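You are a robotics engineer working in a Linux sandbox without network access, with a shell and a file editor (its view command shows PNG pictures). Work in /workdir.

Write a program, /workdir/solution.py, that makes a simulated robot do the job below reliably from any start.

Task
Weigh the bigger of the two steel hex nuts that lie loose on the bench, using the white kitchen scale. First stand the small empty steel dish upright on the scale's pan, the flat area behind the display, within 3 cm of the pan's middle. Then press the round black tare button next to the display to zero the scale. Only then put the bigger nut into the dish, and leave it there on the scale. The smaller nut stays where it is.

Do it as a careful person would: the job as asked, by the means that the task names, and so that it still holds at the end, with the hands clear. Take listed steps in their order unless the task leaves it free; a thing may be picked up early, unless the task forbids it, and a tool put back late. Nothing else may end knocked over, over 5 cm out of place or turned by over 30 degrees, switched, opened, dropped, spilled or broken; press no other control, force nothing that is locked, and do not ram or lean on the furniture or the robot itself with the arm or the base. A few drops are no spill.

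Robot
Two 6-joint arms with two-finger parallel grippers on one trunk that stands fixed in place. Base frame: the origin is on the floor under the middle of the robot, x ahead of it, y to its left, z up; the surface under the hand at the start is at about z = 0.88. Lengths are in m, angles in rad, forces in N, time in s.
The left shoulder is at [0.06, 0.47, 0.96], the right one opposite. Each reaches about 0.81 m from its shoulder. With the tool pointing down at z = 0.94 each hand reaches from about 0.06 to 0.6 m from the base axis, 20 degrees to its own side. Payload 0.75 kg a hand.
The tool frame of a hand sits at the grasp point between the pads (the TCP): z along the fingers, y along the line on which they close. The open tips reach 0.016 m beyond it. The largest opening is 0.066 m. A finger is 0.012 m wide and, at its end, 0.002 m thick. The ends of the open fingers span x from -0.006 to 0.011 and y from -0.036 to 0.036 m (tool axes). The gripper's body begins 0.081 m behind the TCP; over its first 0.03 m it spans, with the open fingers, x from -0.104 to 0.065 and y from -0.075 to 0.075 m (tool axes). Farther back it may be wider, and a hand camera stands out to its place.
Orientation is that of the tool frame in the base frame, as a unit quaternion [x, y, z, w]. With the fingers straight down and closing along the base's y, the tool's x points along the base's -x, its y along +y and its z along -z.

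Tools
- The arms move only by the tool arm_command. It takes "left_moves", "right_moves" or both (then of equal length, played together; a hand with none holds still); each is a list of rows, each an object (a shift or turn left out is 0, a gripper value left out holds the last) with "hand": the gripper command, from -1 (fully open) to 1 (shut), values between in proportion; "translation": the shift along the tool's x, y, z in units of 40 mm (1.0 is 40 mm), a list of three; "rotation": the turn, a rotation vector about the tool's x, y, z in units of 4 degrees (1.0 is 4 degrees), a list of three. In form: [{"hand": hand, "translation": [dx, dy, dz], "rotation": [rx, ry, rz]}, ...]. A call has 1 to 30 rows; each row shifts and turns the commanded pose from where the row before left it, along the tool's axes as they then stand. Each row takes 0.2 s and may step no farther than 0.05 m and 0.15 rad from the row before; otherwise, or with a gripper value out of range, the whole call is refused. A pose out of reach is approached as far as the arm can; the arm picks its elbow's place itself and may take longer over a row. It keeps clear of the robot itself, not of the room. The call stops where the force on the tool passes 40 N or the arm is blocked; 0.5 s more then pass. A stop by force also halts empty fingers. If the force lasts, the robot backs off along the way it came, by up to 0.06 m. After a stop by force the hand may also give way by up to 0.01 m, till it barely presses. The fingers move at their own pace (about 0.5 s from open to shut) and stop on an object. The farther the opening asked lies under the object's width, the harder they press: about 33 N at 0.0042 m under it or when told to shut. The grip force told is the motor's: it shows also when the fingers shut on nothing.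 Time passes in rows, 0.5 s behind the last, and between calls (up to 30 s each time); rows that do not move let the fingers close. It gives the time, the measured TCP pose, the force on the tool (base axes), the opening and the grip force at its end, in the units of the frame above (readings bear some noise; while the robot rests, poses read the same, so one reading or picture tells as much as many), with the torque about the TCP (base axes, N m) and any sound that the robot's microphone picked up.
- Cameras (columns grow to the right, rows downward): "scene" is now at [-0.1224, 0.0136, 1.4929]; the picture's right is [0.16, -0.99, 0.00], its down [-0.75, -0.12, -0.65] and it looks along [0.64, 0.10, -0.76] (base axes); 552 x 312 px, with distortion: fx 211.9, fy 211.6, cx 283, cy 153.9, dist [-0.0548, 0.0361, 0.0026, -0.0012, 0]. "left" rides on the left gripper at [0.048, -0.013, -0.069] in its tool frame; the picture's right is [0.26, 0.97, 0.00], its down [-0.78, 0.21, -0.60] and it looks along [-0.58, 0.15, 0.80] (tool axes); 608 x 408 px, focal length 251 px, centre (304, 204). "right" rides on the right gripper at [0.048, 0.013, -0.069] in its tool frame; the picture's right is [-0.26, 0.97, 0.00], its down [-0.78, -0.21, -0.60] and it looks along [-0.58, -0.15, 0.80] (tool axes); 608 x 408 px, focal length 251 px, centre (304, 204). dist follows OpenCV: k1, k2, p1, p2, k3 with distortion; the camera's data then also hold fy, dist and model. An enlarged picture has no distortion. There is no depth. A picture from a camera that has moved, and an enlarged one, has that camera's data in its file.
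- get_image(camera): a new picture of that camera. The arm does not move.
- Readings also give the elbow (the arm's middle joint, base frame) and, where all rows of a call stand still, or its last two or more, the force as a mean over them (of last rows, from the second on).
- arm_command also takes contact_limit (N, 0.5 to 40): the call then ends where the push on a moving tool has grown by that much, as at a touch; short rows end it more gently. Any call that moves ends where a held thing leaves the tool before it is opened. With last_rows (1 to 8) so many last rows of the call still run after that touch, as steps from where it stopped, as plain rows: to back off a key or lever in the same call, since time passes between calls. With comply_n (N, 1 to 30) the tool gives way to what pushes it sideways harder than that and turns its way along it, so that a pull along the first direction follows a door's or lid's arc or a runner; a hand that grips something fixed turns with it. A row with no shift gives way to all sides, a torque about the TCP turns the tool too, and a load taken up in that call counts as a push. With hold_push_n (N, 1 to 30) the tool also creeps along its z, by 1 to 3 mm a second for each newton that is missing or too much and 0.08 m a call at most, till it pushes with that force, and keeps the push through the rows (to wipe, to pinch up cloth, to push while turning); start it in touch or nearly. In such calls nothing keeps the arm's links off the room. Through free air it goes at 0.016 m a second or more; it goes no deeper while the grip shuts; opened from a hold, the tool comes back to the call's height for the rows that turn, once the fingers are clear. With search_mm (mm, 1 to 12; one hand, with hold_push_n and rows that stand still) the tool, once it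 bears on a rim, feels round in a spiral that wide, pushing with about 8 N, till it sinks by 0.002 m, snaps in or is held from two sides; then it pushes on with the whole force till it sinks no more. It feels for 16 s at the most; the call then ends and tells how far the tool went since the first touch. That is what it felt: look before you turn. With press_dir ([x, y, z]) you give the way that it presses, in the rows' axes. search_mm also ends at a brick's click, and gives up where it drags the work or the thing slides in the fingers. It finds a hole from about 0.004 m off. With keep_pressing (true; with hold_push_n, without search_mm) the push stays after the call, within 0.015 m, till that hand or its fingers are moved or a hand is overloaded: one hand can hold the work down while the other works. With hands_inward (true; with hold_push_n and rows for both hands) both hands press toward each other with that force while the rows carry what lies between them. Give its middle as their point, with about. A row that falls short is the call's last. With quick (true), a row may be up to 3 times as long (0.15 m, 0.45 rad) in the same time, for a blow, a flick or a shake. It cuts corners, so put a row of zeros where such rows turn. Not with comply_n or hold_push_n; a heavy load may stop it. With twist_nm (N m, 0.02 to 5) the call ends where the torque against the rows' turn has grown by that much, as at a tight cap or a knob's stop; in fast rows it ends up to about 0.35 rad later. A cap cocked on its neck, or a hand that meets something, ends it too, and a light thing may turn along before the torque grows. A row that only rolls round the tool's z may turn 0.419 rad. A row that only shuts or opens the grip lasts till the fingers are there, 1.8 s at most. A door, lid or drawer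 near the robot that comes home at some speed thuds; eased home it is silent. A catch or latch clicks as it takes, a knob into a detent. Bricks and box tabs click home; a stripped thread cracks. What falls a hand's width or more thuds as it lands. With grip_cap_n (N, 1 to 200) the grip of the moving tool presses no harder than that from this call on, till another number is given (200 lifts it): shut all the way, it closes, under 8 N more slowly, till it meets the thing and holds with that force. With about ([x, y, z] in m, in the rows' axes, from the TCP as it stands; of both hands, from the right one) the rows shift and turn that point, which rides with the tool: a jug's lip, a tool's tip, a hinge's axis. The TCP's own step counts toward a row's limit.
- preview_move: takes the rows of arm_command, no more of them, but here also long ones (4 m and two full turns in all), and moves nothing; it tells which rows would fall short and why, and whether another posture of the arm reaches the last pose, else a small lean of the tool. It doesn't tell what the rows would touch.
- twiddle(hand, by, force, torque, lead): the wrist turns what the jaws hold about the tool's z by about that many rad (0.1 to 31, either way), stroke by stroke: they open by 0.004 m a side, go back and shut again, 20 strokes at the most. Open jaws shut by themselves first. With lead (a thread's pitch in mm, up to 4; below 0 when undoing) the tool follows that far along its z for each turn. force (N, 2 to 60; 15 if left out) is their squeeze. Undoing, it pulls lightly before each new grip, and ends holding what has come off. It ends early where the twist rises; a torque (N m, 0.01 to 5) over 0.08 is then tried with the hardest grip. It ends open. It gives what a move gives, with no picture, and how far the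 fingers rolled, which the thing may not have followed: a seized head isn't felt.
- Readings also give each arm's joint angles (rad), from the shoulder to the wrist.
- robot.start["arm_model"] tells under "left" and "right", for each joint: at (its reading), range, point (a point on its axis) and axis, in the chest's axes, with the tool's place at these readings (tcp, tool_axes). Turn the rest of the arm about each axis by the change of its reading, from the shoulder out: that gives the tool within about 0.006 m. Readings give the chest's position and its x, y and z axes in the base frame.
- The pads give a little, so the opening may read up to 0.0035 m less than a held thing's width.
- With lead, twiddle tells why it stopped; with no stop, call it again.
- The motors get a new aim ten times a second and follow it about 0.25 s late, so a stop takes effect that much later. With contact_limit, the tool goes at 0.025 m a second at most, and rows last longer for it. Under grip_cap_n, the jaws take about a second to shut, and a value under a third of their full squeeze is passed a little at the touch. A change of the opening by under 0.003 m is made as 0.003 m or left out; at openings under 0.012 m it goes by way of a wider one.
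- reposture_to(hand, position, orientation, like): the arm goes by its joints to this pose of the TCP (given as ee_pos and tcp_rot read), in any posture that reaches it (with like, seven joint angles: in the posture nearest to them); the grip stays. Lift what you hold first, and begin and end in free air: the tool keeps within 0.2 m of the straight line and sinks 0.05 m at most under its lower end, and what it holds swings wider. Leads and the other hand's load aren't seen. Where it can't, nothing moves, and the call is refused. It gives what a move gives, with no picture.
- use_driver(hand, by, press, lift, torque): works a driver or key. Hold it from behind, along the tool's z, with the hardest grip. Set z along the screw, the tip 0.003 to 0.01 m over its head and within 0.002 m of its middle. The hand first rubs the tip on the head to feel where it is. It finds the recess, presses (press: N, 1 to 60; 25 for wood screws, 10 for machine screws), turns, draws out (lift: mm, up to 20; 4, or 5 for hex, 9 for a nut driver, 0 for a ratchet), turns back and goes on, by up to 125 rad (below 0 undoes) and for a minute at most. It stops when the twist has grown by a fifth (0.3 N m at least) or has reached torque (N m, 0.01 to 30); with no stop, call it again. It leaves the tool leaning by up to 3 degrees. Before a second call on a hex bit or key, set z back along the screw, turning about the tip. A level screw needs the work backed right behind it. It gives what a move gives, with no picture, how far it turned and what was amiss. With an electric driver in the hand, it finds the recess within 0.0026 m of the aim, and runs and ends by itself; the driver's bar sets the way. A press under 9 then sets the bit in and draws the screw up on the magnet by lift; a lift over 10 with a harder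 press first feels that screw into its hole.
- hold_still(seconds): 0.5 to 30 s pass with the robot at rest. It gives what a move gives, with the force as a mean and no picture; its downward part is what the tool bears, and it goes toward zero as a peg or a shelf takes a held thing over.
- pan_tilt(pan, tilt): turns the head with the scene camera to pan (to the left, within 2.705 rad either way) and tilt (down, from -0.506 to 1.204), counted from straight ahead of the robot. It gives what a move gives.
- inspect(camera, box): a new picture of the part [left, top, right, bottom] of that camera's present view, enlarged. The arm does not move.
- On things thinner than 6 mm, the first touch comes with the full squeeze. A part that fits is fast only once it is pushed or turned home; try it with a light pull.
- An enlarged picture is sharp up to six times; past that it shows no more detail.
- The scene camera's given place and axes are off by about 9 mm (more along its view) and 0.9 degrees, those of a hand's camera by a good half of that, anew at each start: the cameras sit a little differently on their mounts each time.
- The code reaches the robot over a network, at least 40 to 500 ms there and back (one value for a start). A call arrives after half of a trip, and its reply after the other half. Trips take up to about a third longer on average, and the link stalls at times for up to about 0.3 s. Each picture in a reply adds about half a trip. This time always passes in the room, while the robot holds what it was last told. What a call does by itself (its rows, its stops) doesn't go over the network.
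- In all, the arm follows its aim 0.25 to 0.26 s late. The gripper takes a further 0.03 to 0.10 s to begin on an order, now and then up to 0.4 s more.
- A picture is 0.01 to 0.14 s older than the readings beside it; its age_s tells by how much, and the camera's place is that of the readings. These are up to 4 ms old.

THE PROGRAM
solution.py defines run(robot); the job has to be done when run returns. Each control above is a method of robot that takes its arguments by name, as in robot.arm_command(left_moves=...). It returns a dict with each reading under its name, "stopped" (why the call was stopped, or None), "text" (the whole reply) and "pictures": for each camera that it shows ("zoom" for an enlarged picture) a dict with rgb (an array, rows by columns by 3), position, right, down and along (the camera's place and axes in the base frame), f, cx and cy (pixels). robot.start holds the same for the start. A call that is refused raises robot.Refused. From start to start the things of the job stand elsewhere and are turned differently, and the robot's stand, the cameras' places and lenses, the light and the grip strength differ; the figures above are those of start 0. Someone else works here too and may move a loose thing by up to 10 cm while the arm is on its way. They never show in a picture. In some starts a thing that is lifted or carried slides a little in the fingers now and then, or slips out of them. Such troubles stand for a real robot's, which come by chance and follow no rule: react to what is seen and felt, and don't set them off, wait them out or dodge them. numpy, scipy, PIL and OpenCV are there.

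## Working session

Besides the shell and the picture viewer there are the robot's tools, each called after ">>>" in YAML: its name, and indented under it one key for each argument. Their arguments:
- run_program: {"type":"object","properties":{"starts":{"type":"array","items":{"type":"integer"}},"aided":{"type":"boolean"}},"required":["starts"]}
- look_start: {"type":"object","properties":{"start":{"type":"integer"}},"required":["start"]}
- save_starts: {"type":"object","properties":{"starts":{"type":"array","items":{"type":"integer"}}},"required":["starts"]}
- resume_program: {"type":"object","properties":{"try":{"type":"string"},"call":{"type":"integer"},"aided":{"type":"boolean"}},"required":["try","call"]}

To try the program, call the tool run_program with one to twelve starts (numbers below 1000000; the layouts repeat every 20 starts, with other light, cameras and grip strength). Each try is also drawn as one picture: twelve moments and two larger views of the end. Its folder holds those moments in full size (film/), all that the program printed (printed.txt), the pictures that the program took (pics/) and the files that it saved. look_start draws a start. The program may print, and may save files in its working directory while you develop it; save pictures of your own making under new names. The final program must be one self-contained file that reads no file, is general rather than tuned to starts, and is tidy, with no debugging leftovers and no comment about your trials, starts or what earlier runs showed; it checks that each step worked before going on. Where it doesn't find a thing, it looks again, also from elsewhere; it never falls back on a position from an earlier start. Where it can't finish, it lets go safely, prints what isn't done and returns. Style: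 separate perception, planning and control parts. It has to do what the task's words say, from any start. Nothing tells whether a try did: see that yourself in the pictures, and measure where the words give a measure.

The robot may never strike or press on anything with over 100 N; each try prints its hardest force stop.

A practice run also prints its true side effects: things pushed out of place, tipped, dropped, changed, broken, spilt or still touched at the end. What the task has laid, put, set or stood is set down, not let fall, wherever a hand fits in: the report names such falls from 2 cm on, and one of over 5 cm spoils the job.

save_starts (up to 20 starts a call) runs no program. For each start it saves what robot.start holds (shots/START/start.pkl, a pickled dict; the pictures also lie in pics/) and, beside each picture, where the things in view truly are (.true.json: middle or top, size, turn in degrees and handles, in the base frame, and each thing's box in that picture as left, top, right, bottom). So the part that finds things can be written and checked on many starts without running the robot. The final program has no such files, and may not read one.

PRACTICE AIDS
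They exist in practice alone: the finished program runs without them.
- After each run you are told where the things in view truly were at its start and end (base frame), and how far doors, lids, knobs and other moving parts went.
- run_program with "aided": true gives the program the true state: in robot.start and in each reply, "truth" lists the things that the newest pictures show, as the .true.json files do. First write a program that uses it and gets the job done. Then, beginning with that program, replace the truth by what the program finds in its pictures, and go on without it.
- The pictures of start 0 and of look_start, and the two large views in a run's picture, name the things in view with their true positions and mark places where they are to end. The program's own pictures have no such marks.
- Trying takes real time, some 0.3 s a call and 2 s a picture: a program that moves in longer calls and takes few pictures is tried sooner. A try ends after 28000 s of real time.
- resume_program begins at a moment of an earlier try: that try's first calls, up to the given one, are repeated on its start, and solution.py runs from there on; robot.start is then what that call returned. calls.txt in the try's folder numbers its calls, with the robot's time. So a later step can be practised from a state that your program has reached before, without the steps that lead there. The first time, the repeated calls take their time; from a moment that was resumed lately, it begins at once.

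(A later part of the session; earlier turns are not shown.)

```bash
cd /workdir/dev && cat p5_job.py
```

```text
# ===================================================================================== the job

class Watch:
    """Finds the things: with the head first and, where that fails, with the hands from above."""
    AREA = Grid.around([0.39, 0.0], [0.24, 0.55], 0.001)
    TILES = [np.array([0.39, y, BENCH_Z]) for y in (0.03, 0.35, -0.32)]
    SCALE_VIEW = SCALE_HALF[0] + 0.025
    MOUNT_DOUBT = np.array([0.005, 0.005, 0.02] + [0.6 * DEG] * 3)

    def __init__(self, head, hands):
        self.head, self.hands = head, hands
        self.bench = None
        self.scale = None
        self.views_before = []

    def _tiles(self):
        return [self.head.zoom(centre, 0.22) for centre in self.TILES]

    def _sight_scale(self):
        """Finds the scale; returns a close view of it and views of the whole bench."""
        for pan in (0.0, 0.35, -0.35):
            self.head.aim(pan)
            tiles = self._tiles()
            for rough in filter(None, (find_scale(tiles, self.AREA), self.scale)):
                view = self.head.zoom(rough.p, self.SCALE_VIEW)
                fitted = fit_scale(view, rough, self.MOUNT_DOUBT * (1e-3 if self.bench else 1))
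                if fitted:
                    self.scale, offset = fitted
                    self.head.mount = self.head.mount @ offset
                    return [replace(view, pose=view.pose @ offset) for view in [view] + tiles]
        raise Trouble("the scale is not to be seen")

    def _confirmed(self, shape, views, closer):
        for rough in likely_places(views, self.AREA, shape, self.scale):
            pose = refine(closer(rough.p), shape, rough, 0.001)
            if pose:
                return pose
        return None

    def _tipped_nut(self, views):
        """A nut that slipped may not lie flat; it is where the bench has changed since it did."""
        for spot in changed_places(self.views_before or views, views, self.AREA, self.scale):
            pose = find_tipped_nut(self._closer(spot), spot, self.scale)
            if pose:
                return pose
        return None

    def _search_from_above(self, shape):
        for hand in self.hands:
            spots = [self.scale @ PAN + [-0.06, 0, 0]] + [
                np.array([x, 0.8 * hand.home.p[1], SCALE_Z]) for x in (0.36, 0.2)]
            for spot in spots:
                axes = turn(UP * hand.chain.bearing(spot) / 2) @ tool_axes(8 * DEG)
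                hand.move(hand.within_reach(Pose(spot + 0.13 * UP, axes)), step=0.03)
                view = self.look(hand)
                pose = self._confirmed(shape, [view], lambda _: view)
                if pose:
                    hand.withdraw()
                    return pose
            hand.withdraw()
        raise Trouble(f"the {shape.name} is not to be seen")

    def _closer(self, point):
        return self.head.zoom(point, 0.08)

    def check_scale(self, hidden):
        """Makes sure that the scale is still there; hidden are points on a thing in the way."""
        view = self.head.zoom(self.scale.p, self.SCALE_VIEW).without_dark().without(hidden)
        if not locate_on_scale(replace(view, doubt=variances(self.MOUNT_DOUBT / 4)), self.scale):
            raise Trouble("the scale is no longer where it was")

    def look(self, hand, *hidden):
        return hand.look(self.bench, self.scale, *hidden)

    def survey(self):
        views = self._sight_scale()
        first = not self.bench
        self.bench = BenchMap(views, self.AREA.up_to(self.scale.p[0] + SCALE_HALF[0], 0.0015))
        for hand in self.hands if first else ():
            self.look(hand)
        zero = read_display(views[0], self.scale)
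        dish = self._confirmed(DISH, views, self._closer) or self._search_from_above(DISH)
        nut = (self._confirmed(BIG_NUT, views, self._closer)
               or find_near(self._closer(dish.p), NUT_ON_STEEL, dish_floor(dish), 0.02)
               or self._tipped_nut(views)
               or self._search_from_above(BIG_NUT))
        if lean_of(nut) < UPRIGHT:
            self.views_before = views
        others = [pose for pose in likely_places(views, self.AREA, SMALL_NUT, self.scale)
                  if flat_distance(pose.p, nut.p) > BIG_NUT.radius]
        return Layout(self.scale, zero, dish, nut, next(iter(others), None))


class Job:
    MOST_STEPS = 14
    PUSHES = (5, 10, 18, 28)

    def __init__(self, robot):
        link = Link(robot)
        self.hands = [Hand(link, side) for side in ("left", "right")]
        self.watch = Watch(Head(link), self.hands)
        self.tried = []
        self.presses = 0
        self.tared = False
        self.open_steps = ["dish on the pan", "tare", "nut in the dish"]

    def _plan(self, holds, sources, goals, opening, blocks):
        plans = [plan_transfer(hand.effort, holds, sources, goals, opening, blocks, self.tried)
                 for hand in self.hands]
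        plan, hand = min(zip(plans, self.hands), key=lambda pair: pair[0].cost)
        note('plan', hand.side, round(plan.cost, 2), 'yaws', round(yaw_of(plan.source) / DEG), round(yaw_of(plan.goal) / DEG), 'z', plan.grip.R[:, 2].round(2)) #DEV
        if plan.cost == math.inf:
            raise Trouble("neither arm reaches")
        self.tried.append(plan.source @ plan.grip)
        return plan, hand

    def _take(self, hand, shape, pose, plan, opening, heights, *hidden):
        """Closes in on the thing, looking again at each height, and grips it; returns its frame."""
        tool = plan.source @ plan.grip
        for height in heights:
            hand.move(hand.within_reach(tool.lifted(height)), opening=opening)
            seen = find_again(self.watch.look(hand, shape.hull(pose), *hidden), shape, pose)
            tool, pose = tool.shifted(seen.p - pose.p), seen
            note('seen', pose.p.round(4), round(lean_of(pose) / DEG, 1)) #DEV
        hand.settle(tool.lifted(heights[-1] - 0.008), tool)
        if np.linalg.norm(hand.pose.p - tool.p) > 0.004:
            raise Trouble(f"the fingers did not get round the {shape.name}")
        hand.take()
        return tool @ plan.grip.inverse()

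    def _dish_grip(self, hand, grip):
        """The tool's pose in the dish's frame, for the dish may slide; None if it hangs askew."""
        if hand.opening < EMPTY:
            raise Trouble("the dish is not in the fingers")
        view = self.watch.look(hand, DISH.hull(hand.pose @ grip.inverse()))
        dish = find_held_dish(view, hand.pose, hand.pose @ grip.inverse())
        note('held', dish and ((hand.pose @ grip.inverse()).change_to(dish) * np.repeat([1000, 1 / DEG], 3)).round(1)) #DEV
        return dish and dish.inverse() @ hand.pose

    def place_dish(self, layout):
        opening, clearance = 0.028, 0.024
        goals = spun(layout.scale @ upright(PAN + DISH_HEIGHT * UP), 24)
        plan, hand = self._plan(dish_holds(), spun(layout.dish, 24), goals, opening,
                                obstacles(layout, DISH))
        source = self._take(hand, DISH, layout.dish, plan, opening, (0.09, 0.035))
        above, grip = plan.goal.lifted(clearance), plan.grip
        lifted = source.lifted(above.p[2] - source.p[2])
        for place in [lifted] + short_of_scale(lifted, above, layout.scale, DISH_RADIUS + 0.005):
            hand.carry(grip, place)
            grip = self._dish_grip(hand, grip)
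            if not grip:
                raise Trouble("the dish hangs askew in the fingers")
        hand.carry(grip, above)
        grip = self._dish_grip(hand, grip) or grip
        self.watch.check_scale(DISH.hull(hand.pose @ grip.inverse()))
        hand.carry(grip, plan.goal.lifted(0.003))
        note('expect', (plan.goal @ grip).p.round(4)) #DEV
        hand.set_down()

    def press_tare(self, layout):
        places = spun(layout.scale @ upright(BUTTON), 24)
        plan, hand = self._plan(button_holds(), places, places, 0.0,
                                [Obstacle(layout.dish, np.zeros(2), DISH_RADIUS)])
        tool = plan.source @ plan.grip
        for height, opening in ((0.08, MAX_OPENING), (0.045, MAX_OPENING), (0.025, 0.0)):
            hand.move(hand.within_reach(tool.lifted(height)), opening=opening)
            view = self.watch.look(hand, DISH.hull(layout.dish))
            note('rimshare', height, view.shows(view.project(layout.dish @ DISH.edges.points)).mean().round(2), (lambda s: s and (s.p - layout.dish.p).round(4))(find_near(view, DISH, layout.dish, 0.02))) #DEV
            if not hand.sees_scale:
                raise Trouble("the scale is no longer where it was")
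            check_dish(view, layout.dish)
        hand.settle(tool.lifted(0.015), tool.lifted(0.004))
        note('expect', tool.p.round(4)) #DEV
        hand.push_down(self.PUSHES[min(self.presses, len(self.PUSHES) - 1)])
        self.presses += 1

    def place_nut(self, layout):
        opening = BIG_WIDTH + 0.016
        floor = dish_floor(layout.dish).p
        plan, hand = self._plan(*ways_to_take(layout.nut), spun(upright(floor), 24), opening,
                                obstacles(layout, BIG_NUT))
        source = self._take(hand, layout.nut_shape, layout.nut, plan, opening, (0.08, 0.025),
                            DISH.hull(layout.dish))
        held = BIG_NUT.hull((plan.source @ plan.grip).inverse() @ layout.nut)
        self._check_nut(hand)
        low, high = 0.012, DISH_HEIGHT + 0.008
        away = (source.p - floor) * [1, 1, 0]
        gate = plan.goal.shifted(unit(away) * min(np.linalg.norm(away), 0.09))
        lifted = source.lifted(floor[2] + low - source.p[2])
        hand.carry(plan.grip, lifted, *detour(lifted, gate, layout.small_nut), gate.lifted(low))
        check_dish(self._look_past_nut(hand, held, layout.dish), layout.dish)
        before_rim = gate.shifted(-0.015 * unit(away))
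        hand.carry(plan.grip, before_rim.lifted(high), plan.goal.lifted(high))
        rim = find_again(self._look_past_nut(hand, held, layout.dish), DISH, layout.dish)
        fingers = (plan.goal @ plan.grip).R[:, 2]
        goal = plan.goal.shifted(rim.p - layout.dish.p + 0.02 * fingers * [1, 1, 0])
        hand.carry(plan.grip, goal.lifted(high - 0.004), goal.lifted(0.003))
        note('expect', (goal @ plan.grip).p.round(4)) #DEV
        hand.set_down()

    @staticmethod
    def _check_nut(hand):
        if not BIG_WIDTH - 0.005 < hand.opening < 2 * BIG_NUT.radius + 0.002:
            raise Trouble("the nut is not in the fingers")

    def _look_past_nut(self, hand, held, dish):
        """The hand's view without the nut, on which held gives points in the tool frame."""
        self._check_nut(hand)
        view = self.watch.look(hand, hand.pose @ held, DISH.hull(dish))
        note('rimshare nut', (lambda v: (v.shows(v.project(dish @ DISH.edges.points)).mean().round(2), (lambda s: s and (s.p - dish.p).round(4))(find_near(v, DISH, dish, 0.02))))(view.without(hand.pose @ held))) #DEV
        return view.without(hand.pose @ held)

    def step(self):
        """Looks at the bench and does the first step that is open; True if there is none."""
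        layout = self.watch.survey()
        note('LAYOUT', 'scale', layout.scale.p.round(4), 'zero', layout.zero, 'dish', layout.dish.p.round(4), round(layout.dish_offset, 4), 'nut', layout.nut.p.round(4), 'small', layout.small_nut and layout.small_nut.p.round(3)) #DEV
        if layout.dish_offset > (0.026 if self.tared else 0.02):
            if off_scale(layout.nut.p, layout.scale) > 0 and not layout.nut_in_dish:
                self.presses, self.tared = 0, False
            self.open_steps = ["dish on the pan", "tare", "nut in the dish"]
            self.place_dish(layout)
            return False
        self.tared = self.tared or bool(self.presses and layout.zero)
        if not self.tared:
            self.open_steps = ["tare", "nut in the dish"]
            self.press_tare(layout)
        elif not layout.nut_in_dish:
            self.open_steps = ["nut in the dish"]
            self.place_nut(layout)
        elif layout.zero:
            raise Trouble("the display shows zero with the nut in the dish")
        else:
            self.open_steps = []
        return not self.open_steps

    def clear_hands(self):
        for hand in self.hands:
            for _ in range(3):
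                try:
                    hand.withdraw()
                    break
                except Trouble as trouble:
                    print(f"While withdrawing: {trouble}.")

    def run(self):
        self.clear_hands()
        for _ in range(self.MOST_STEPS):
            try:
                if self.step():
                    print("Done: the bigger nut lies in the dish on the tared scale.")
                    return
            except (Trouble, np.linalg.LinAlgError, cv2.error) as trouble:
                print(f"Looking again: {trouble}.")
                note('TROUBLE', trouble) #DEV
            self.clear_hands()
        print("Not done:", ", ".join(self.open_steps))


def run(robot):
    Job(robot).run()
```

```bash
cd /workdir/dev && cat p0_head.py p2_things.py
```

```text
"""Weigh the bigger hex nut: dish onto the scale's pan, tare, nut into the dish.

The head camera finds the things and maps the bench's grain. Each hand camera is calibrated on
its own fingertips and located on that map, which corrects the arm's readings; the last
millimetres come from the outline of the thing itself. Lengths are in m, angles in rad.
"""
import math
from dataclasses import dataclass, replace

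import cv2
import numpy as np
from scipy.optimize import least_squares
from scipy.spatial.transform import Rotation

DEG = math.pi / 180
UP = np.array([0.0, 0.0, 1.0])
BENCH_Z = 0.88

# The scale's own frame lies in the middle of its top, x from the display towards the pan.
SCALE_HALF = np.array([0.110, 0.085])
SCALE_Z = BENCH_Z + 0.018
SCALE_PLATE = 0.004
PAN = np.array([0.018, 0.0, 0.0])
BUTTON = np.array([-0.086, -0.055, 0.003])
BUTTON_RADIUS = 0.009
DISPLAY = np.array([-0.085, 0.0, 0.0])
DISPLAY_HALF = np.array([0.012, 0.030])

DISH_RADIUS = 0.0477
DISH_FOOT = 0.038
DISH_HEIGHT = 0.036
DISH_WALL = 0.0015
DISH_FLOOR = 0.0035
DISH_SLOPE = 12.5 * DEG

# The hex nuts' widths across the flats, and the hole's share of that.
BIG_WIDTH, SMALL_WIDTH = 0.0264, 0.0166
HOLE = 0.43

# The fingertips in the tool frame: far corner, width, and the run of the far edge.
TIP_Z = 0.015
TIP_X = 0.0005
TIP_WIDTH = 0.0105
TIP_MIDDLE = np.array([TIP_X + TIP_WIDTH / 2, 0.0, TIP_Z])
TIP_CORNER = np.array([TIP_X + TIP_WIDTH, 0.0, TIP_Z])
FINGER_EDGE = np.array([-0.3615, 0.1, -1.0])
MAX_OPENING = 0.066
EMPTY = 0.0006


class Trouble(Exception):
    """A step did not work; the job looks at the bench again and goes on from what it sees."""


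# ==================================================================================== geometry

def turn(vector):
    return Rotation.from_rotvec(np.asarray(vector, float)).as_matrix()


def rotation_vector(matrix):
    return Rotation.from_matrix(matrix).as_rotvec()


def unit(vectors):
    return vectors / np.linalg.norm(vectors, axis=-1, keepdims=True)


def heading(angle):
    return np.stack([np.cos(angle), np.sin(angle), np.zeros_like(angle)], -1)


def flat_distance(a, b):
    return float(np.linalg.norm((np.asarray(a) - b)[:2]))


@dataclass
class Pose:
    p: np.ndarray
    R: np.ndarray

    def __matmul__(self, other):
        if isinstance(other, Pose):
            return Pose(self @ other.p, self.R @ other.R)
        return np.asarray(other) @ self.R.T + self.p

    def inverse(self):
        return Pose(-self.R.T @ self.p, self.R.T)

    def nudged(self, change):
        """Shifted by change[:3] and turned about its own origin by change[3:], in outer axes."""
        return Pose(self.p + change[:3], turn(change[3:]) @ self.R)

    def shifted(self, shift):
        return Pose(self.p + shift, self.R)

    def lifted(self, height):
        return self.shifted(height * UP)

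    def change_to(self, other):
        return np.r_[other.p - self.p, rotation_vector(other.R @ self.R.T)]


def pose_of(change):
    return Pose(change[:3], turn(change[3:6]))


def upright(position, yaw=0.0):
    return Pose(np.array(position, float), turn(UP * yaw))


def yaw_of(pose):
    return math.atan2(pose.R[1, 0], pose.R[0, 0])


def lean_of(pose):
    return math.acos(min(pose.R[2, 2], 1.0))


def wrapped(angle):
    return (angle + math.pi) % (2 * math.pi) - math.pi


class Outline:
    """Points on a thing's edges with the edges' directions, so that outside lies to the right."""

    def __init__(self, points, tangents):
        self.points, self.tangents = np.asarray(points, float), np.asarray(tangents, float)

    def __add__(self, other):
        return Outline(np.vstack([self.points, other.points]),
                       np.vstack([self.tangents, other.tangents]))

    def __len__(self):
        return len(self.points)

    def placed(self, pose):
        return Outline(pose @ self.points, self.tangents @ pose.R.T)

    def flipped(self):
        return Outline(self.points, -self.tangents)

    @staticmethod
    def line(a, b, count, margin=0.0):
        along = np.linspace(margin, 1 - margin, count)[:, None]
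        return Outline(a + along * (b - a), np.tile(unit(b - a), (count, 1)))

    @staticmethod
    def circle(radius, count, centre=0.0):
        angles = np.arange(count) * 2 * math.pi / count
        return Outline(centre + radius * heading(angles), heading(angles + math.pi / 2))

    @staticmethod
    def polygon(corners, count, margin):
        sides = [Outline.line(a, b, count, margin)
                 for a, b in zip(corners, np.roll(corners, -1, 0))]
        return sum(sides[1:], sides[0])

    @staticmethod
    def rectangle(half, count, margin, centre=0.0):
        signs = np.array([[1, -1, 0], [1, 1, 0], [-1, 1, 0], [-1, -1, 0]])
        return Outline.polygon(centre + signs * np.r_[half, 0], count, margin)


@dataclass
class Grid:
    """A raster over the bench: rows run along x, columns along y."""
    origin: np.ndarray
    step: float
    shape: tuple

    @staticmethod
    def around(centre, half, step):
        half = np.broadcast_to(half, 2)
        return Grid(np.asarray(centre)[:2] - half, step, tuple((2 * half / step).astype(int) + 1))

    def with_step(self, step):
        return Grid(self.origin, step, tuple(int(n * self.step / step) for n in self.shape))

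    def up_to(self, x, step):
        """The part that lies nearer than x, with another step."""
        rows = int((x - self.origin[0]) / step)
        return Grid(self.origin, step, (rows, self.with_step(step).shape[1]))

    def middle(self, z):
        return self.place(np.divide(self.shape, 2), z)

    def pixels(self, points):
        return ((points[..., :2] - self.origin) / self.step)[..., ::-1]

    def place(self, cells, z):
        xy = self.origin + np.asarray(cells, float) * self.step
        return np.concatenate([xy, np.full(xy.shape[:-1] + (1,), z)], -1)

    def points(self, z):
        return self.place(np.moveaxis(np.indices(self.shape), 0, -1), z)


# ------------------------------------------------------------------------------------- the scale

def scale_outline(scale, eye):
    """The scale's edges, display and button as seen from eye, with white on the inside."""
    edges = Outline.rectangle(SCALE_HALF, 24, 0.13)
    facing = np.sum(np.cross(edges.tangents, UP) * (scale.inverse() @ eye - edges.points), 1) > 0
    edges.points[facing, 2] -= SCALE_PLATE
    panel = (Outline.rectangle(DISPLAY_HALF, 6, 0.15, DISPLAY)
             + Outline.circle(BUTTON_RADIUS, 12, BUTTON * [1, 1, 0.6]))
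    return (edges + panel.flipped()).placed(scale)


def find_scale(views, area):
    """A rough pose of the white slab of the scale's size, or None."""
    grid = area.with_step(0.002)
    image, shown = top_down(views, grid, SCALE_Z)
    bright = image[..., 2] > 0.72 * np.percentile(image[shown][:, 2], 97)
    white = shown & bright & (warmth(image) < 0.3)
    white = cv2.morphologyEx(white.astype(np.uint8), cv2.MORPH_OPEN, disc(2))
    contours = cv2.findContours(white, cv2.RETR_EXTERNAL, cv2.CHAIN_APPROX_NONE)[0]
    for contour in sorted(contours, key=cv2.contourArea, reverse=True):
        corners = grid.place(cv2.boxPoints(cv2.minAreaRect(contour))[:, ::-1], SCALE_Z)
        short, long = sorted((corners[1] - corners[0], corners[2] - corners[1]), key=np.linalg.norm)
        if np.abs(np.linalg.norm([long, short], axis=1) - 2 * SCALE_HALF).max() > 0.03:
            continue
        button = Grid.around(BUTTON, 0.012, 0.002).points(0)
        return min((upright(corners.mean(0), math.atan2(way[1], way[0])) for way in (long, -long)),
                   key=lambda pose: sample(image[..., 2], grid.pixels(pose @ button)).min())
    return None


def fit_scale(view, scale, mount_spread):
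    """The scale's pose refined on a view, and the camera's offset on its mount; or None."""
    def changed(change):
        moved = upright(scale.p + [change[6], change[7], 0], yaw_of(scale) + change[8])
        return moved, pose_of(change)

    def model(change):
        moved, mount = changed(change)
        return replace(view, pose=view.pose @ mount), scale_outline(moved, view.pose.p)

    fit = fit_outline(model, variances(np.r_[mount_spread, 0.05, 0.05, 0.1]),
                      (14, 8, 4, 3, 2, 2), signed=True)
    note('fit_scale', round(fit.shown, 2), round(fit.support, 2)) #DEV
    return changed(fit.change) if fit.shown > 0.5 and fit.support > 0.6 else None


def locate_on_scale(view, scale):
    """The view with its camera's pose corrected by the scale's outline, or None."""
    outline = scale_outline(scale, view.pose.p)
    fit = fit_outline(lambda change: (replace(view, pose=view.pose.nudged(change)), outline),
                      view.doubt, (14, 8, 4, 3, 3), signed=True)
    note('on_scale', round(fit.shown, 2), round(fit.support, 2), (fit.change[:3] * 1000).round(1), (fit.change[3:] / DEG).round(2)) #DEV
    if fit.shown < 0.06 or fit.support < 0.6:
        return None
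    return replace(view, pose=view.pose.nudged(fit.change), doubt=fit.covariance)


def read_display(view, scale):
    """True if the display shows zero, False for another weight, None if it can't be read."""
    grid = Grid.around(DISPLAY, DISPLAY_HALF - 0.0005, 0.00025)
    colours, shown = view.colours(scale @ grid.points(0))
    if not shown.all():
        return None
    level = colours[::-1, ::-1, 1]
    ink = (level < 0.55 * np.median(level)).astype(np.uint8)
    _, labels, stats, _ = cv2.connectedComponentsWithStats(ink)
    glyphs = sorted((k for k in range(1, len(stats)) if stats[k, cv2.CC_STAT_AREA] > 60),
                    key=lambda k: stats[k, cv2.CC_STAT_LEFT])
    if len(glyphs) < 2:
        return None
    left, top, width, height, _ = stats[glyphs[0]]
    digit = labels[top:top + height, left:left + width] == glyphs[0]
    hollow = not digit[height // 3:2 * height // 3, width // 2].any()
    closed = digit[height // 2, :width // 2].any() and digit[height // 2, width // 2:].any()
    return bool(len(glyphs) == 2 and width < height and hollow and closed)


# ------------------------------------------------------------------------- the dish and the nuts

UPRIGHT = 4 * DEG
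LEANING_DOUBT = [0.005, 0.005, 0.005, 5 * DEG, 5 * DEG, 10 * DEG]
FEWEST_PIXELS = 14


@dataclass(frozen=True)
class Shape:
    """A steel thing, in a frame that lies in the middle of its top.

    Where edges may be hidden, faces holds the normals of the two faces that meet at each point.
    """
    name: str
    radius: float
    height: float
    edges: Outline
    edge_width: float
    yaws: tuple
    least_support: float
    faces: np.ndarray = None

    def hull(self, pose):
        ring = Outline.circle(self.radius, 16).points
        return pose @ np.vstack([ring, ring - self.height * UP])

    def outline(self, pose, eye):
        """The edges that show from eye, in the thing's own frame."""
        if self.faces is None:
            return self.edges
        shown = (self.faces @ unit(pose.inverse() @ eye)).max(1) > 0.15
        return Outline(self.edges.points[shown], self.edges.tangents[shown])


def hex_nut(name, width):
    """A nut whose y runs across two flats."""
    radius = width / math.sqrt(3)
    corners = radius * heading(np.arange(6) * 60 * DEG)
    edges = Outline.polygon(corners, 7, 0.16) + Outline.polygon(HOLE * corners, 3, 0.25)
    return Shape(name, radius, 0.5 * width, edges, 0.0, tuple(np.arange(6) * 10 * DEG), 0.75)


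def with_all_edges(nut):
    """The same nut for poses in which it does not lie flat."""
    lines, faces, down = [], [], -nut.height * UP
    for angle in np.arange(6) * 60 * DEG:
        a, b, flat, next_flat = heading(angle + np.array([0, 60, 30, 90]) * DEG)
        a, b = nut.radius * a, nut.radius * b
        for start, end, count, meeting in (
                (a, b, 6, (flat, UP)), (a + down, b + down, 6, (flat, -UP)),
                (b, b + down, 6, (flat, next_flat)), (HOLE * a, HOLE * b, 3, (UP, UP)),
                (HOLE * a + down, HOLE * b + down, 3, (-UP, -UP))):
            lines.append(Outline.line(start, end, count, 0.2))
            faces += [meeting] * count
    return replace(nut, edges=sum(lines[1:], lines[0]), faces=np.array(faces),
                   least_support=0.62)


BIG_NUT = hex_nut("bigger nut", BIG_WIDTH)
NUT_ON_STEEL = replace(BIG_NUT, least_support=0.52)
TIPPED_NUT = with_all_edges(BIG_NUT)
SMALL_NUT = hex_nut("smaller nut", SMALL_WIDTH)
DISH = Shape("dish", DISH_RADIUS, DISH_HEIGHT, Outline.circle(DISH_RADIUS - DISH_WALL / 2, 96),
             0.0024, (0.0,), 0.66)


def edge_field(image, shown):
    """Edge directions as doubled angles, each with a length that saturates at 1."""
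    level = np.log(image + 10)
    along_x, along_y = (cv2.Sobel(level, cv2.CV_32F, *order, scale=1 / 8)
                        for order in ((0, 1), (1, 0)))
    xx, yy, xy = ((a * b).mean(2) for a, b in
                  ((along_x, along_x), (along_y, along_y), (along_x, along_y)))
    weight = cv2.erode(shown.astype(np.float32), disc(2)) / (xx + yy + 0.02 ** 2)
    return (xx - yy) * weight, 2 * xy * weight


def outline_scores(field, grid, points, tangents):
    """How well an outline lies on the field's edges, for each place of its middle."""
    cells = np.rint(points[:, :2] / grid.step).astype(int)
    size = np.abs(cells).max()
    across = 2 * np.arctan2(tangents[:, 1], tangents[:, 0]) + math.pi
    score = 0
    for part, weights in zip(field, (np.cos(across), np.sin(across))):
        kernel = np.zeros((2 * size + 1,) * 2, np.float32)
        np.add.at(kernel, tuple((cells + size).T), weights / len(cells))
        score = score + cv2.filter2D(part, -1, kernel, borderType=cv2.BORDER_CONSTANT)
    return score


def candidates(views, area, shape, poses):
    """Scores and poses for the places where the views show the shape in one of these poses.

    The poses are of equal height, and are shifted over the area at that height.
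    """
    z, view = poses[0].p[2], views[0]
    grid = area.with_step(max(0.001, shape.radius / 30))
    field = edge_field(*top_down(views, grid, z))
    scores = []
    for pose in poses:
        edges = shape.outline(pose, view.pose.p).placed(pose)
        points, ahead = (view.on_level(view.project(edges.points + step * edges.tangents), z)
                         for step in (0, 1e-4))
        scores.append(outline_scores(field, grid, points - pose.p, ahead - points))
    best, which = np.max(scores, 0), np.argmax(scores, 0)
    cells = np.argwhere((best == cv2.dilate(best, disc(8))) & (best > 0.2))
    return [(best[row, col], Pose(grid.place((row, col), z), poses[which[row, col]].R))
            for row, col in cells[np.argsort(-best[tuple(cells.T)])][:3]]


def fit_shape(view, shape, guesses, spread, reach, pivot=None):
    """The shape's pose in a view, or None if it is not within reach (m) of one of the guesses.

    spread says how far it may shift along and turn about the axes of pivot, or its own.
    """
    scale = view.pixels_per_m(guesses[0].p)
    if scale * shape.radius < FEWEST_PIXELS:
        return None
    first, last = max(reach * scale, 4), max(shape.edge_width * scale, 2)
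    reaches = (first, max(first / 2, last + 1), last + 1, last + 1, last)
    best, support = None, shape.least_support
    for guess in guesses:
        axes = pivot or guess
        local, edges = axes.inverse() @ guess, shape.outline(guess, view.pose.p)
        fit = fit_outline(lambda change: (view, edges.placed(axes @ pose_of(change) @ local)),
                          variances(spread), reaches)
        pose = axes @ pose_of(fit.change) @ local
        if len(guesses) == 1 or fit.support > support: note('fit', shape.name, round(fit.shown, 2), round(fit.support, 2), (fit.change[:3] * 1000).round(1), (fit.change[3:] / DEG).round(1), draw=(view, edges.placed(pose))) #DEV
        if fit.shown > 0.2 and fit.support > support:
            best, support = pose, fit.support + 0.03
    return best


def refine(view, shape, rough, height_doubt):
    """A rough pose refined; a thing that leans may be higher, lower or lean otherwise."""
    if lean_of(rough) > UPRIGHT:
        return fit_shape(view, shape, [rough], LEANING_DOUBT, 0.004)
    spread = [0.003, 0.003, height_doubt, 0.3 * DEG, 0.3 * DEG, 10 * DEG]
    return fit_shape(view, shape, [rough], spread, 0.003)


def find_held_dish(view, tool, expected):
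    """The pose of the dish in the fingers, in which it may have slid down or swung; or None."""
    pads = tool @ upright(TIP_MIDDLE * [1, 1, 0.4])
    guesses = [pads @ Pose(slide * UP, turn([0, swing * DEG, 0])) @ pads.inverse() @ expected
               for slide in (0, 0.005, 0.01) for swing in (0, -10, 10)]
    spread = [0.003, 0.001, 0.004, 3 * DEG, 6 * DEG, 3 * DEG]
    return fit_shape(view, DISH, guesses, spread, 0.004, pads)


def dish_floor(dish):
    """The pose of the bigger nut when it lies in the middle of the dish."""
    return upright(dish @ ((DISH_FLOOR + BIG_NUT.height - DISH_HEIGHT) * UP))


def find_near(view, shape, expected, reach):
    """The shape's pose in a close view, within reach (m) of where it is expected; or None."""
    area = Grid.around(expected.p, reach + shape.radius, 0.001)
    for rise in (0, 0.006, -0.006):
        poses = [expected.lifted(rise) @ upright([0, 0, 0], yaw) for yaw in shape.yaws]
        for _, rough in candidates([view], area, shape, poses):
            pose = refine(view, shape, rough, 0.003)
            if pose:
                return pose
    return None


def find_again(view, shape, pose):
    """The shape's pose in a close view, which has to show it about where it was."""
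    seen = find_near(view, shape, pose, 0.02)
    if not seen or flat_distance(seen.p, pose.p) > 0.015:
        raise Trouble(f"the {shape.name} is no longer where it was")
    return seen


def check_dish(view, dish):
    """Makes sure that the dish is still there, if the view shows enough of its rim's place."""
    if view.shows(view.project(dish @ DISH.edges.points)).mean() > 0.38:
        find_again(view, DISH, dish)


def off_scale(point, scale):
    """How far a point lies outside the scale's edge; below zero over the scale."""
    return float(np.max(np.abs(scale.inverse() @ point)[:2] - SCALE_HALF))


def resting_places(views, region, shape, scale, base, lean=0.0, ways=(0.0,)):
    """Scores and rough poses of the shape where it rests on the level base, leaning any of ways."""
    z = base + shape.height * math.cos(lean) + min(shape.radius, DISH_FOOT) * math.sin(lean)
    poses = [Pose(region.middle(z), turn(lean * heading(way)) @ turn(UP * yaw))
             for way in ways for yaw in shape.yaws]
    return [(score, pose) for score, pose in candidates(views, region, shape, poses)
            if (off_scale(shape.hull(pose).mean(0), scale) < 0) == (base == SCALE_Z)]


def best_of(places, count):
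    ranked = sorted(places, key=lambda place: -place[0])
    return [pose for score, pose in ranked[:count] if score > 0.4]


def likely_places(views, area, shape, scale):
    """Rough poses of the shape on the bench, on the scale or across its edge, best first."""
    round_scale = Grid.around(scale.p, SCALE_HALF[0] + 2.2 * shape.radius, 0.001)
    found = (resting_places(views, round_scale, shape, scale, SCALE_Z)
             + resting_places(views, area, shape, scale, BENCH_Z))
    for lean in (13, 19, 25) if shape is DISH else ():
        found += [(score - 0.1, pose) for score, pose in resting_places(
            views, round_scale, shape, scale, BENCH_Z, lean * DEG, np.arange(12) * 30 * DEG)]
    note('likely', shape.name, [(round(float(s), 2), p.p.round(3)) for s, p in sorted(found, key=lambda f: -f[0])[:3]]) #DEV
    return best_of(found, 3)


def changed_places(before, now, area, scale):
    """The spots, the display apart, that look most unlike they did in the views before."""
    grid = area.with_step(0.002)
    (old, was_shown), (new, shown) = (top_down(views, grid, SCALE_Z) for views in (before, now))
    from_display = np.abs(scale.inverse() @ grid.points(SCALE_Z) - DISPLAY)[..., :2]
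    display = np.all(from_display < DISPLAY_HALF, -1)
    change = np.log(blur(new, 0.7) + 10) - np.log(blur(old, 0.7) + 10)
    change = np.abs(change - blur(change, 15)).max(2) * (was_shown & shown & ~display)
    density = blur(np.minimum(change, 0.3), 4)
    cells = np.argwhere((density == cv2.dilate(density, disc(8))) & (density > 0.12))
    note('changed', [(round(float(density[tuple(c)]), 2), grid.place(c, 0)[:2].round(3)) for c in cells[np.argsort(-density[tuple(cells.T)])][:5]]) #DEV
    return grid.place(cells[np.argsort(-density[tuple(cells.T)])][:4], SCALE_Z)


def find_tipped_nut(view, spot, scale):
    """The bigger nut's pose where it stands on its rim or leans at this spot; or None."""
    region, found = Grid.around(spot, 0.045, 0.001), []
    for base in (BENCH_Z, SCALE_Z):
        for lean in (20, 33, 44, 55, 66, 78, 90):
            found += resting_places([view], region, TIPPED_NUT, scale, base, lean * DEG,
                                    np.arange(24) * 15 * DEG)
    guesses = best_of([(score, pose) for score, pose in found if flat_distance(
        view.on_level(view.project(TIPPED_NUT.hull(pose).mean(0)), spot[2]), spot) < 0.022], 24)
    return fit_shape(view, TIPPED_NUT, guesses, LEANING_DOUBT, 0.003) if guesses else None


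@dataclass
class Layout:
    """Where the things were last seen; zero tells what the display showed."""
    scale: Pose
    zero: bool
    dish: Pose
    nut: Pose
    small_nut: Pose

    @property
    def dish_offset(self):
        """How far the dish is from standing upright on the middle of the pan."""
        foot = self.dish.p[2] - DISH_HEIGHT
        stands = lean_of(self.dish) < UPRIGHT and abs(foot - SCALE_Z) < 0.006
        return flat_distance(self.dish.p, self.scale @ PAN) if stands else math.inf

    @property
    def nut_shape(self):
        return BIG_NUT if lean_of(self.nut) < UPRIGHT else TIPPED_NUT

    @property
    def nut_in_dish(self):
        return flat_distance(self.nut.p, self.dish.p) < DISH_RADIUS - 0.01
```

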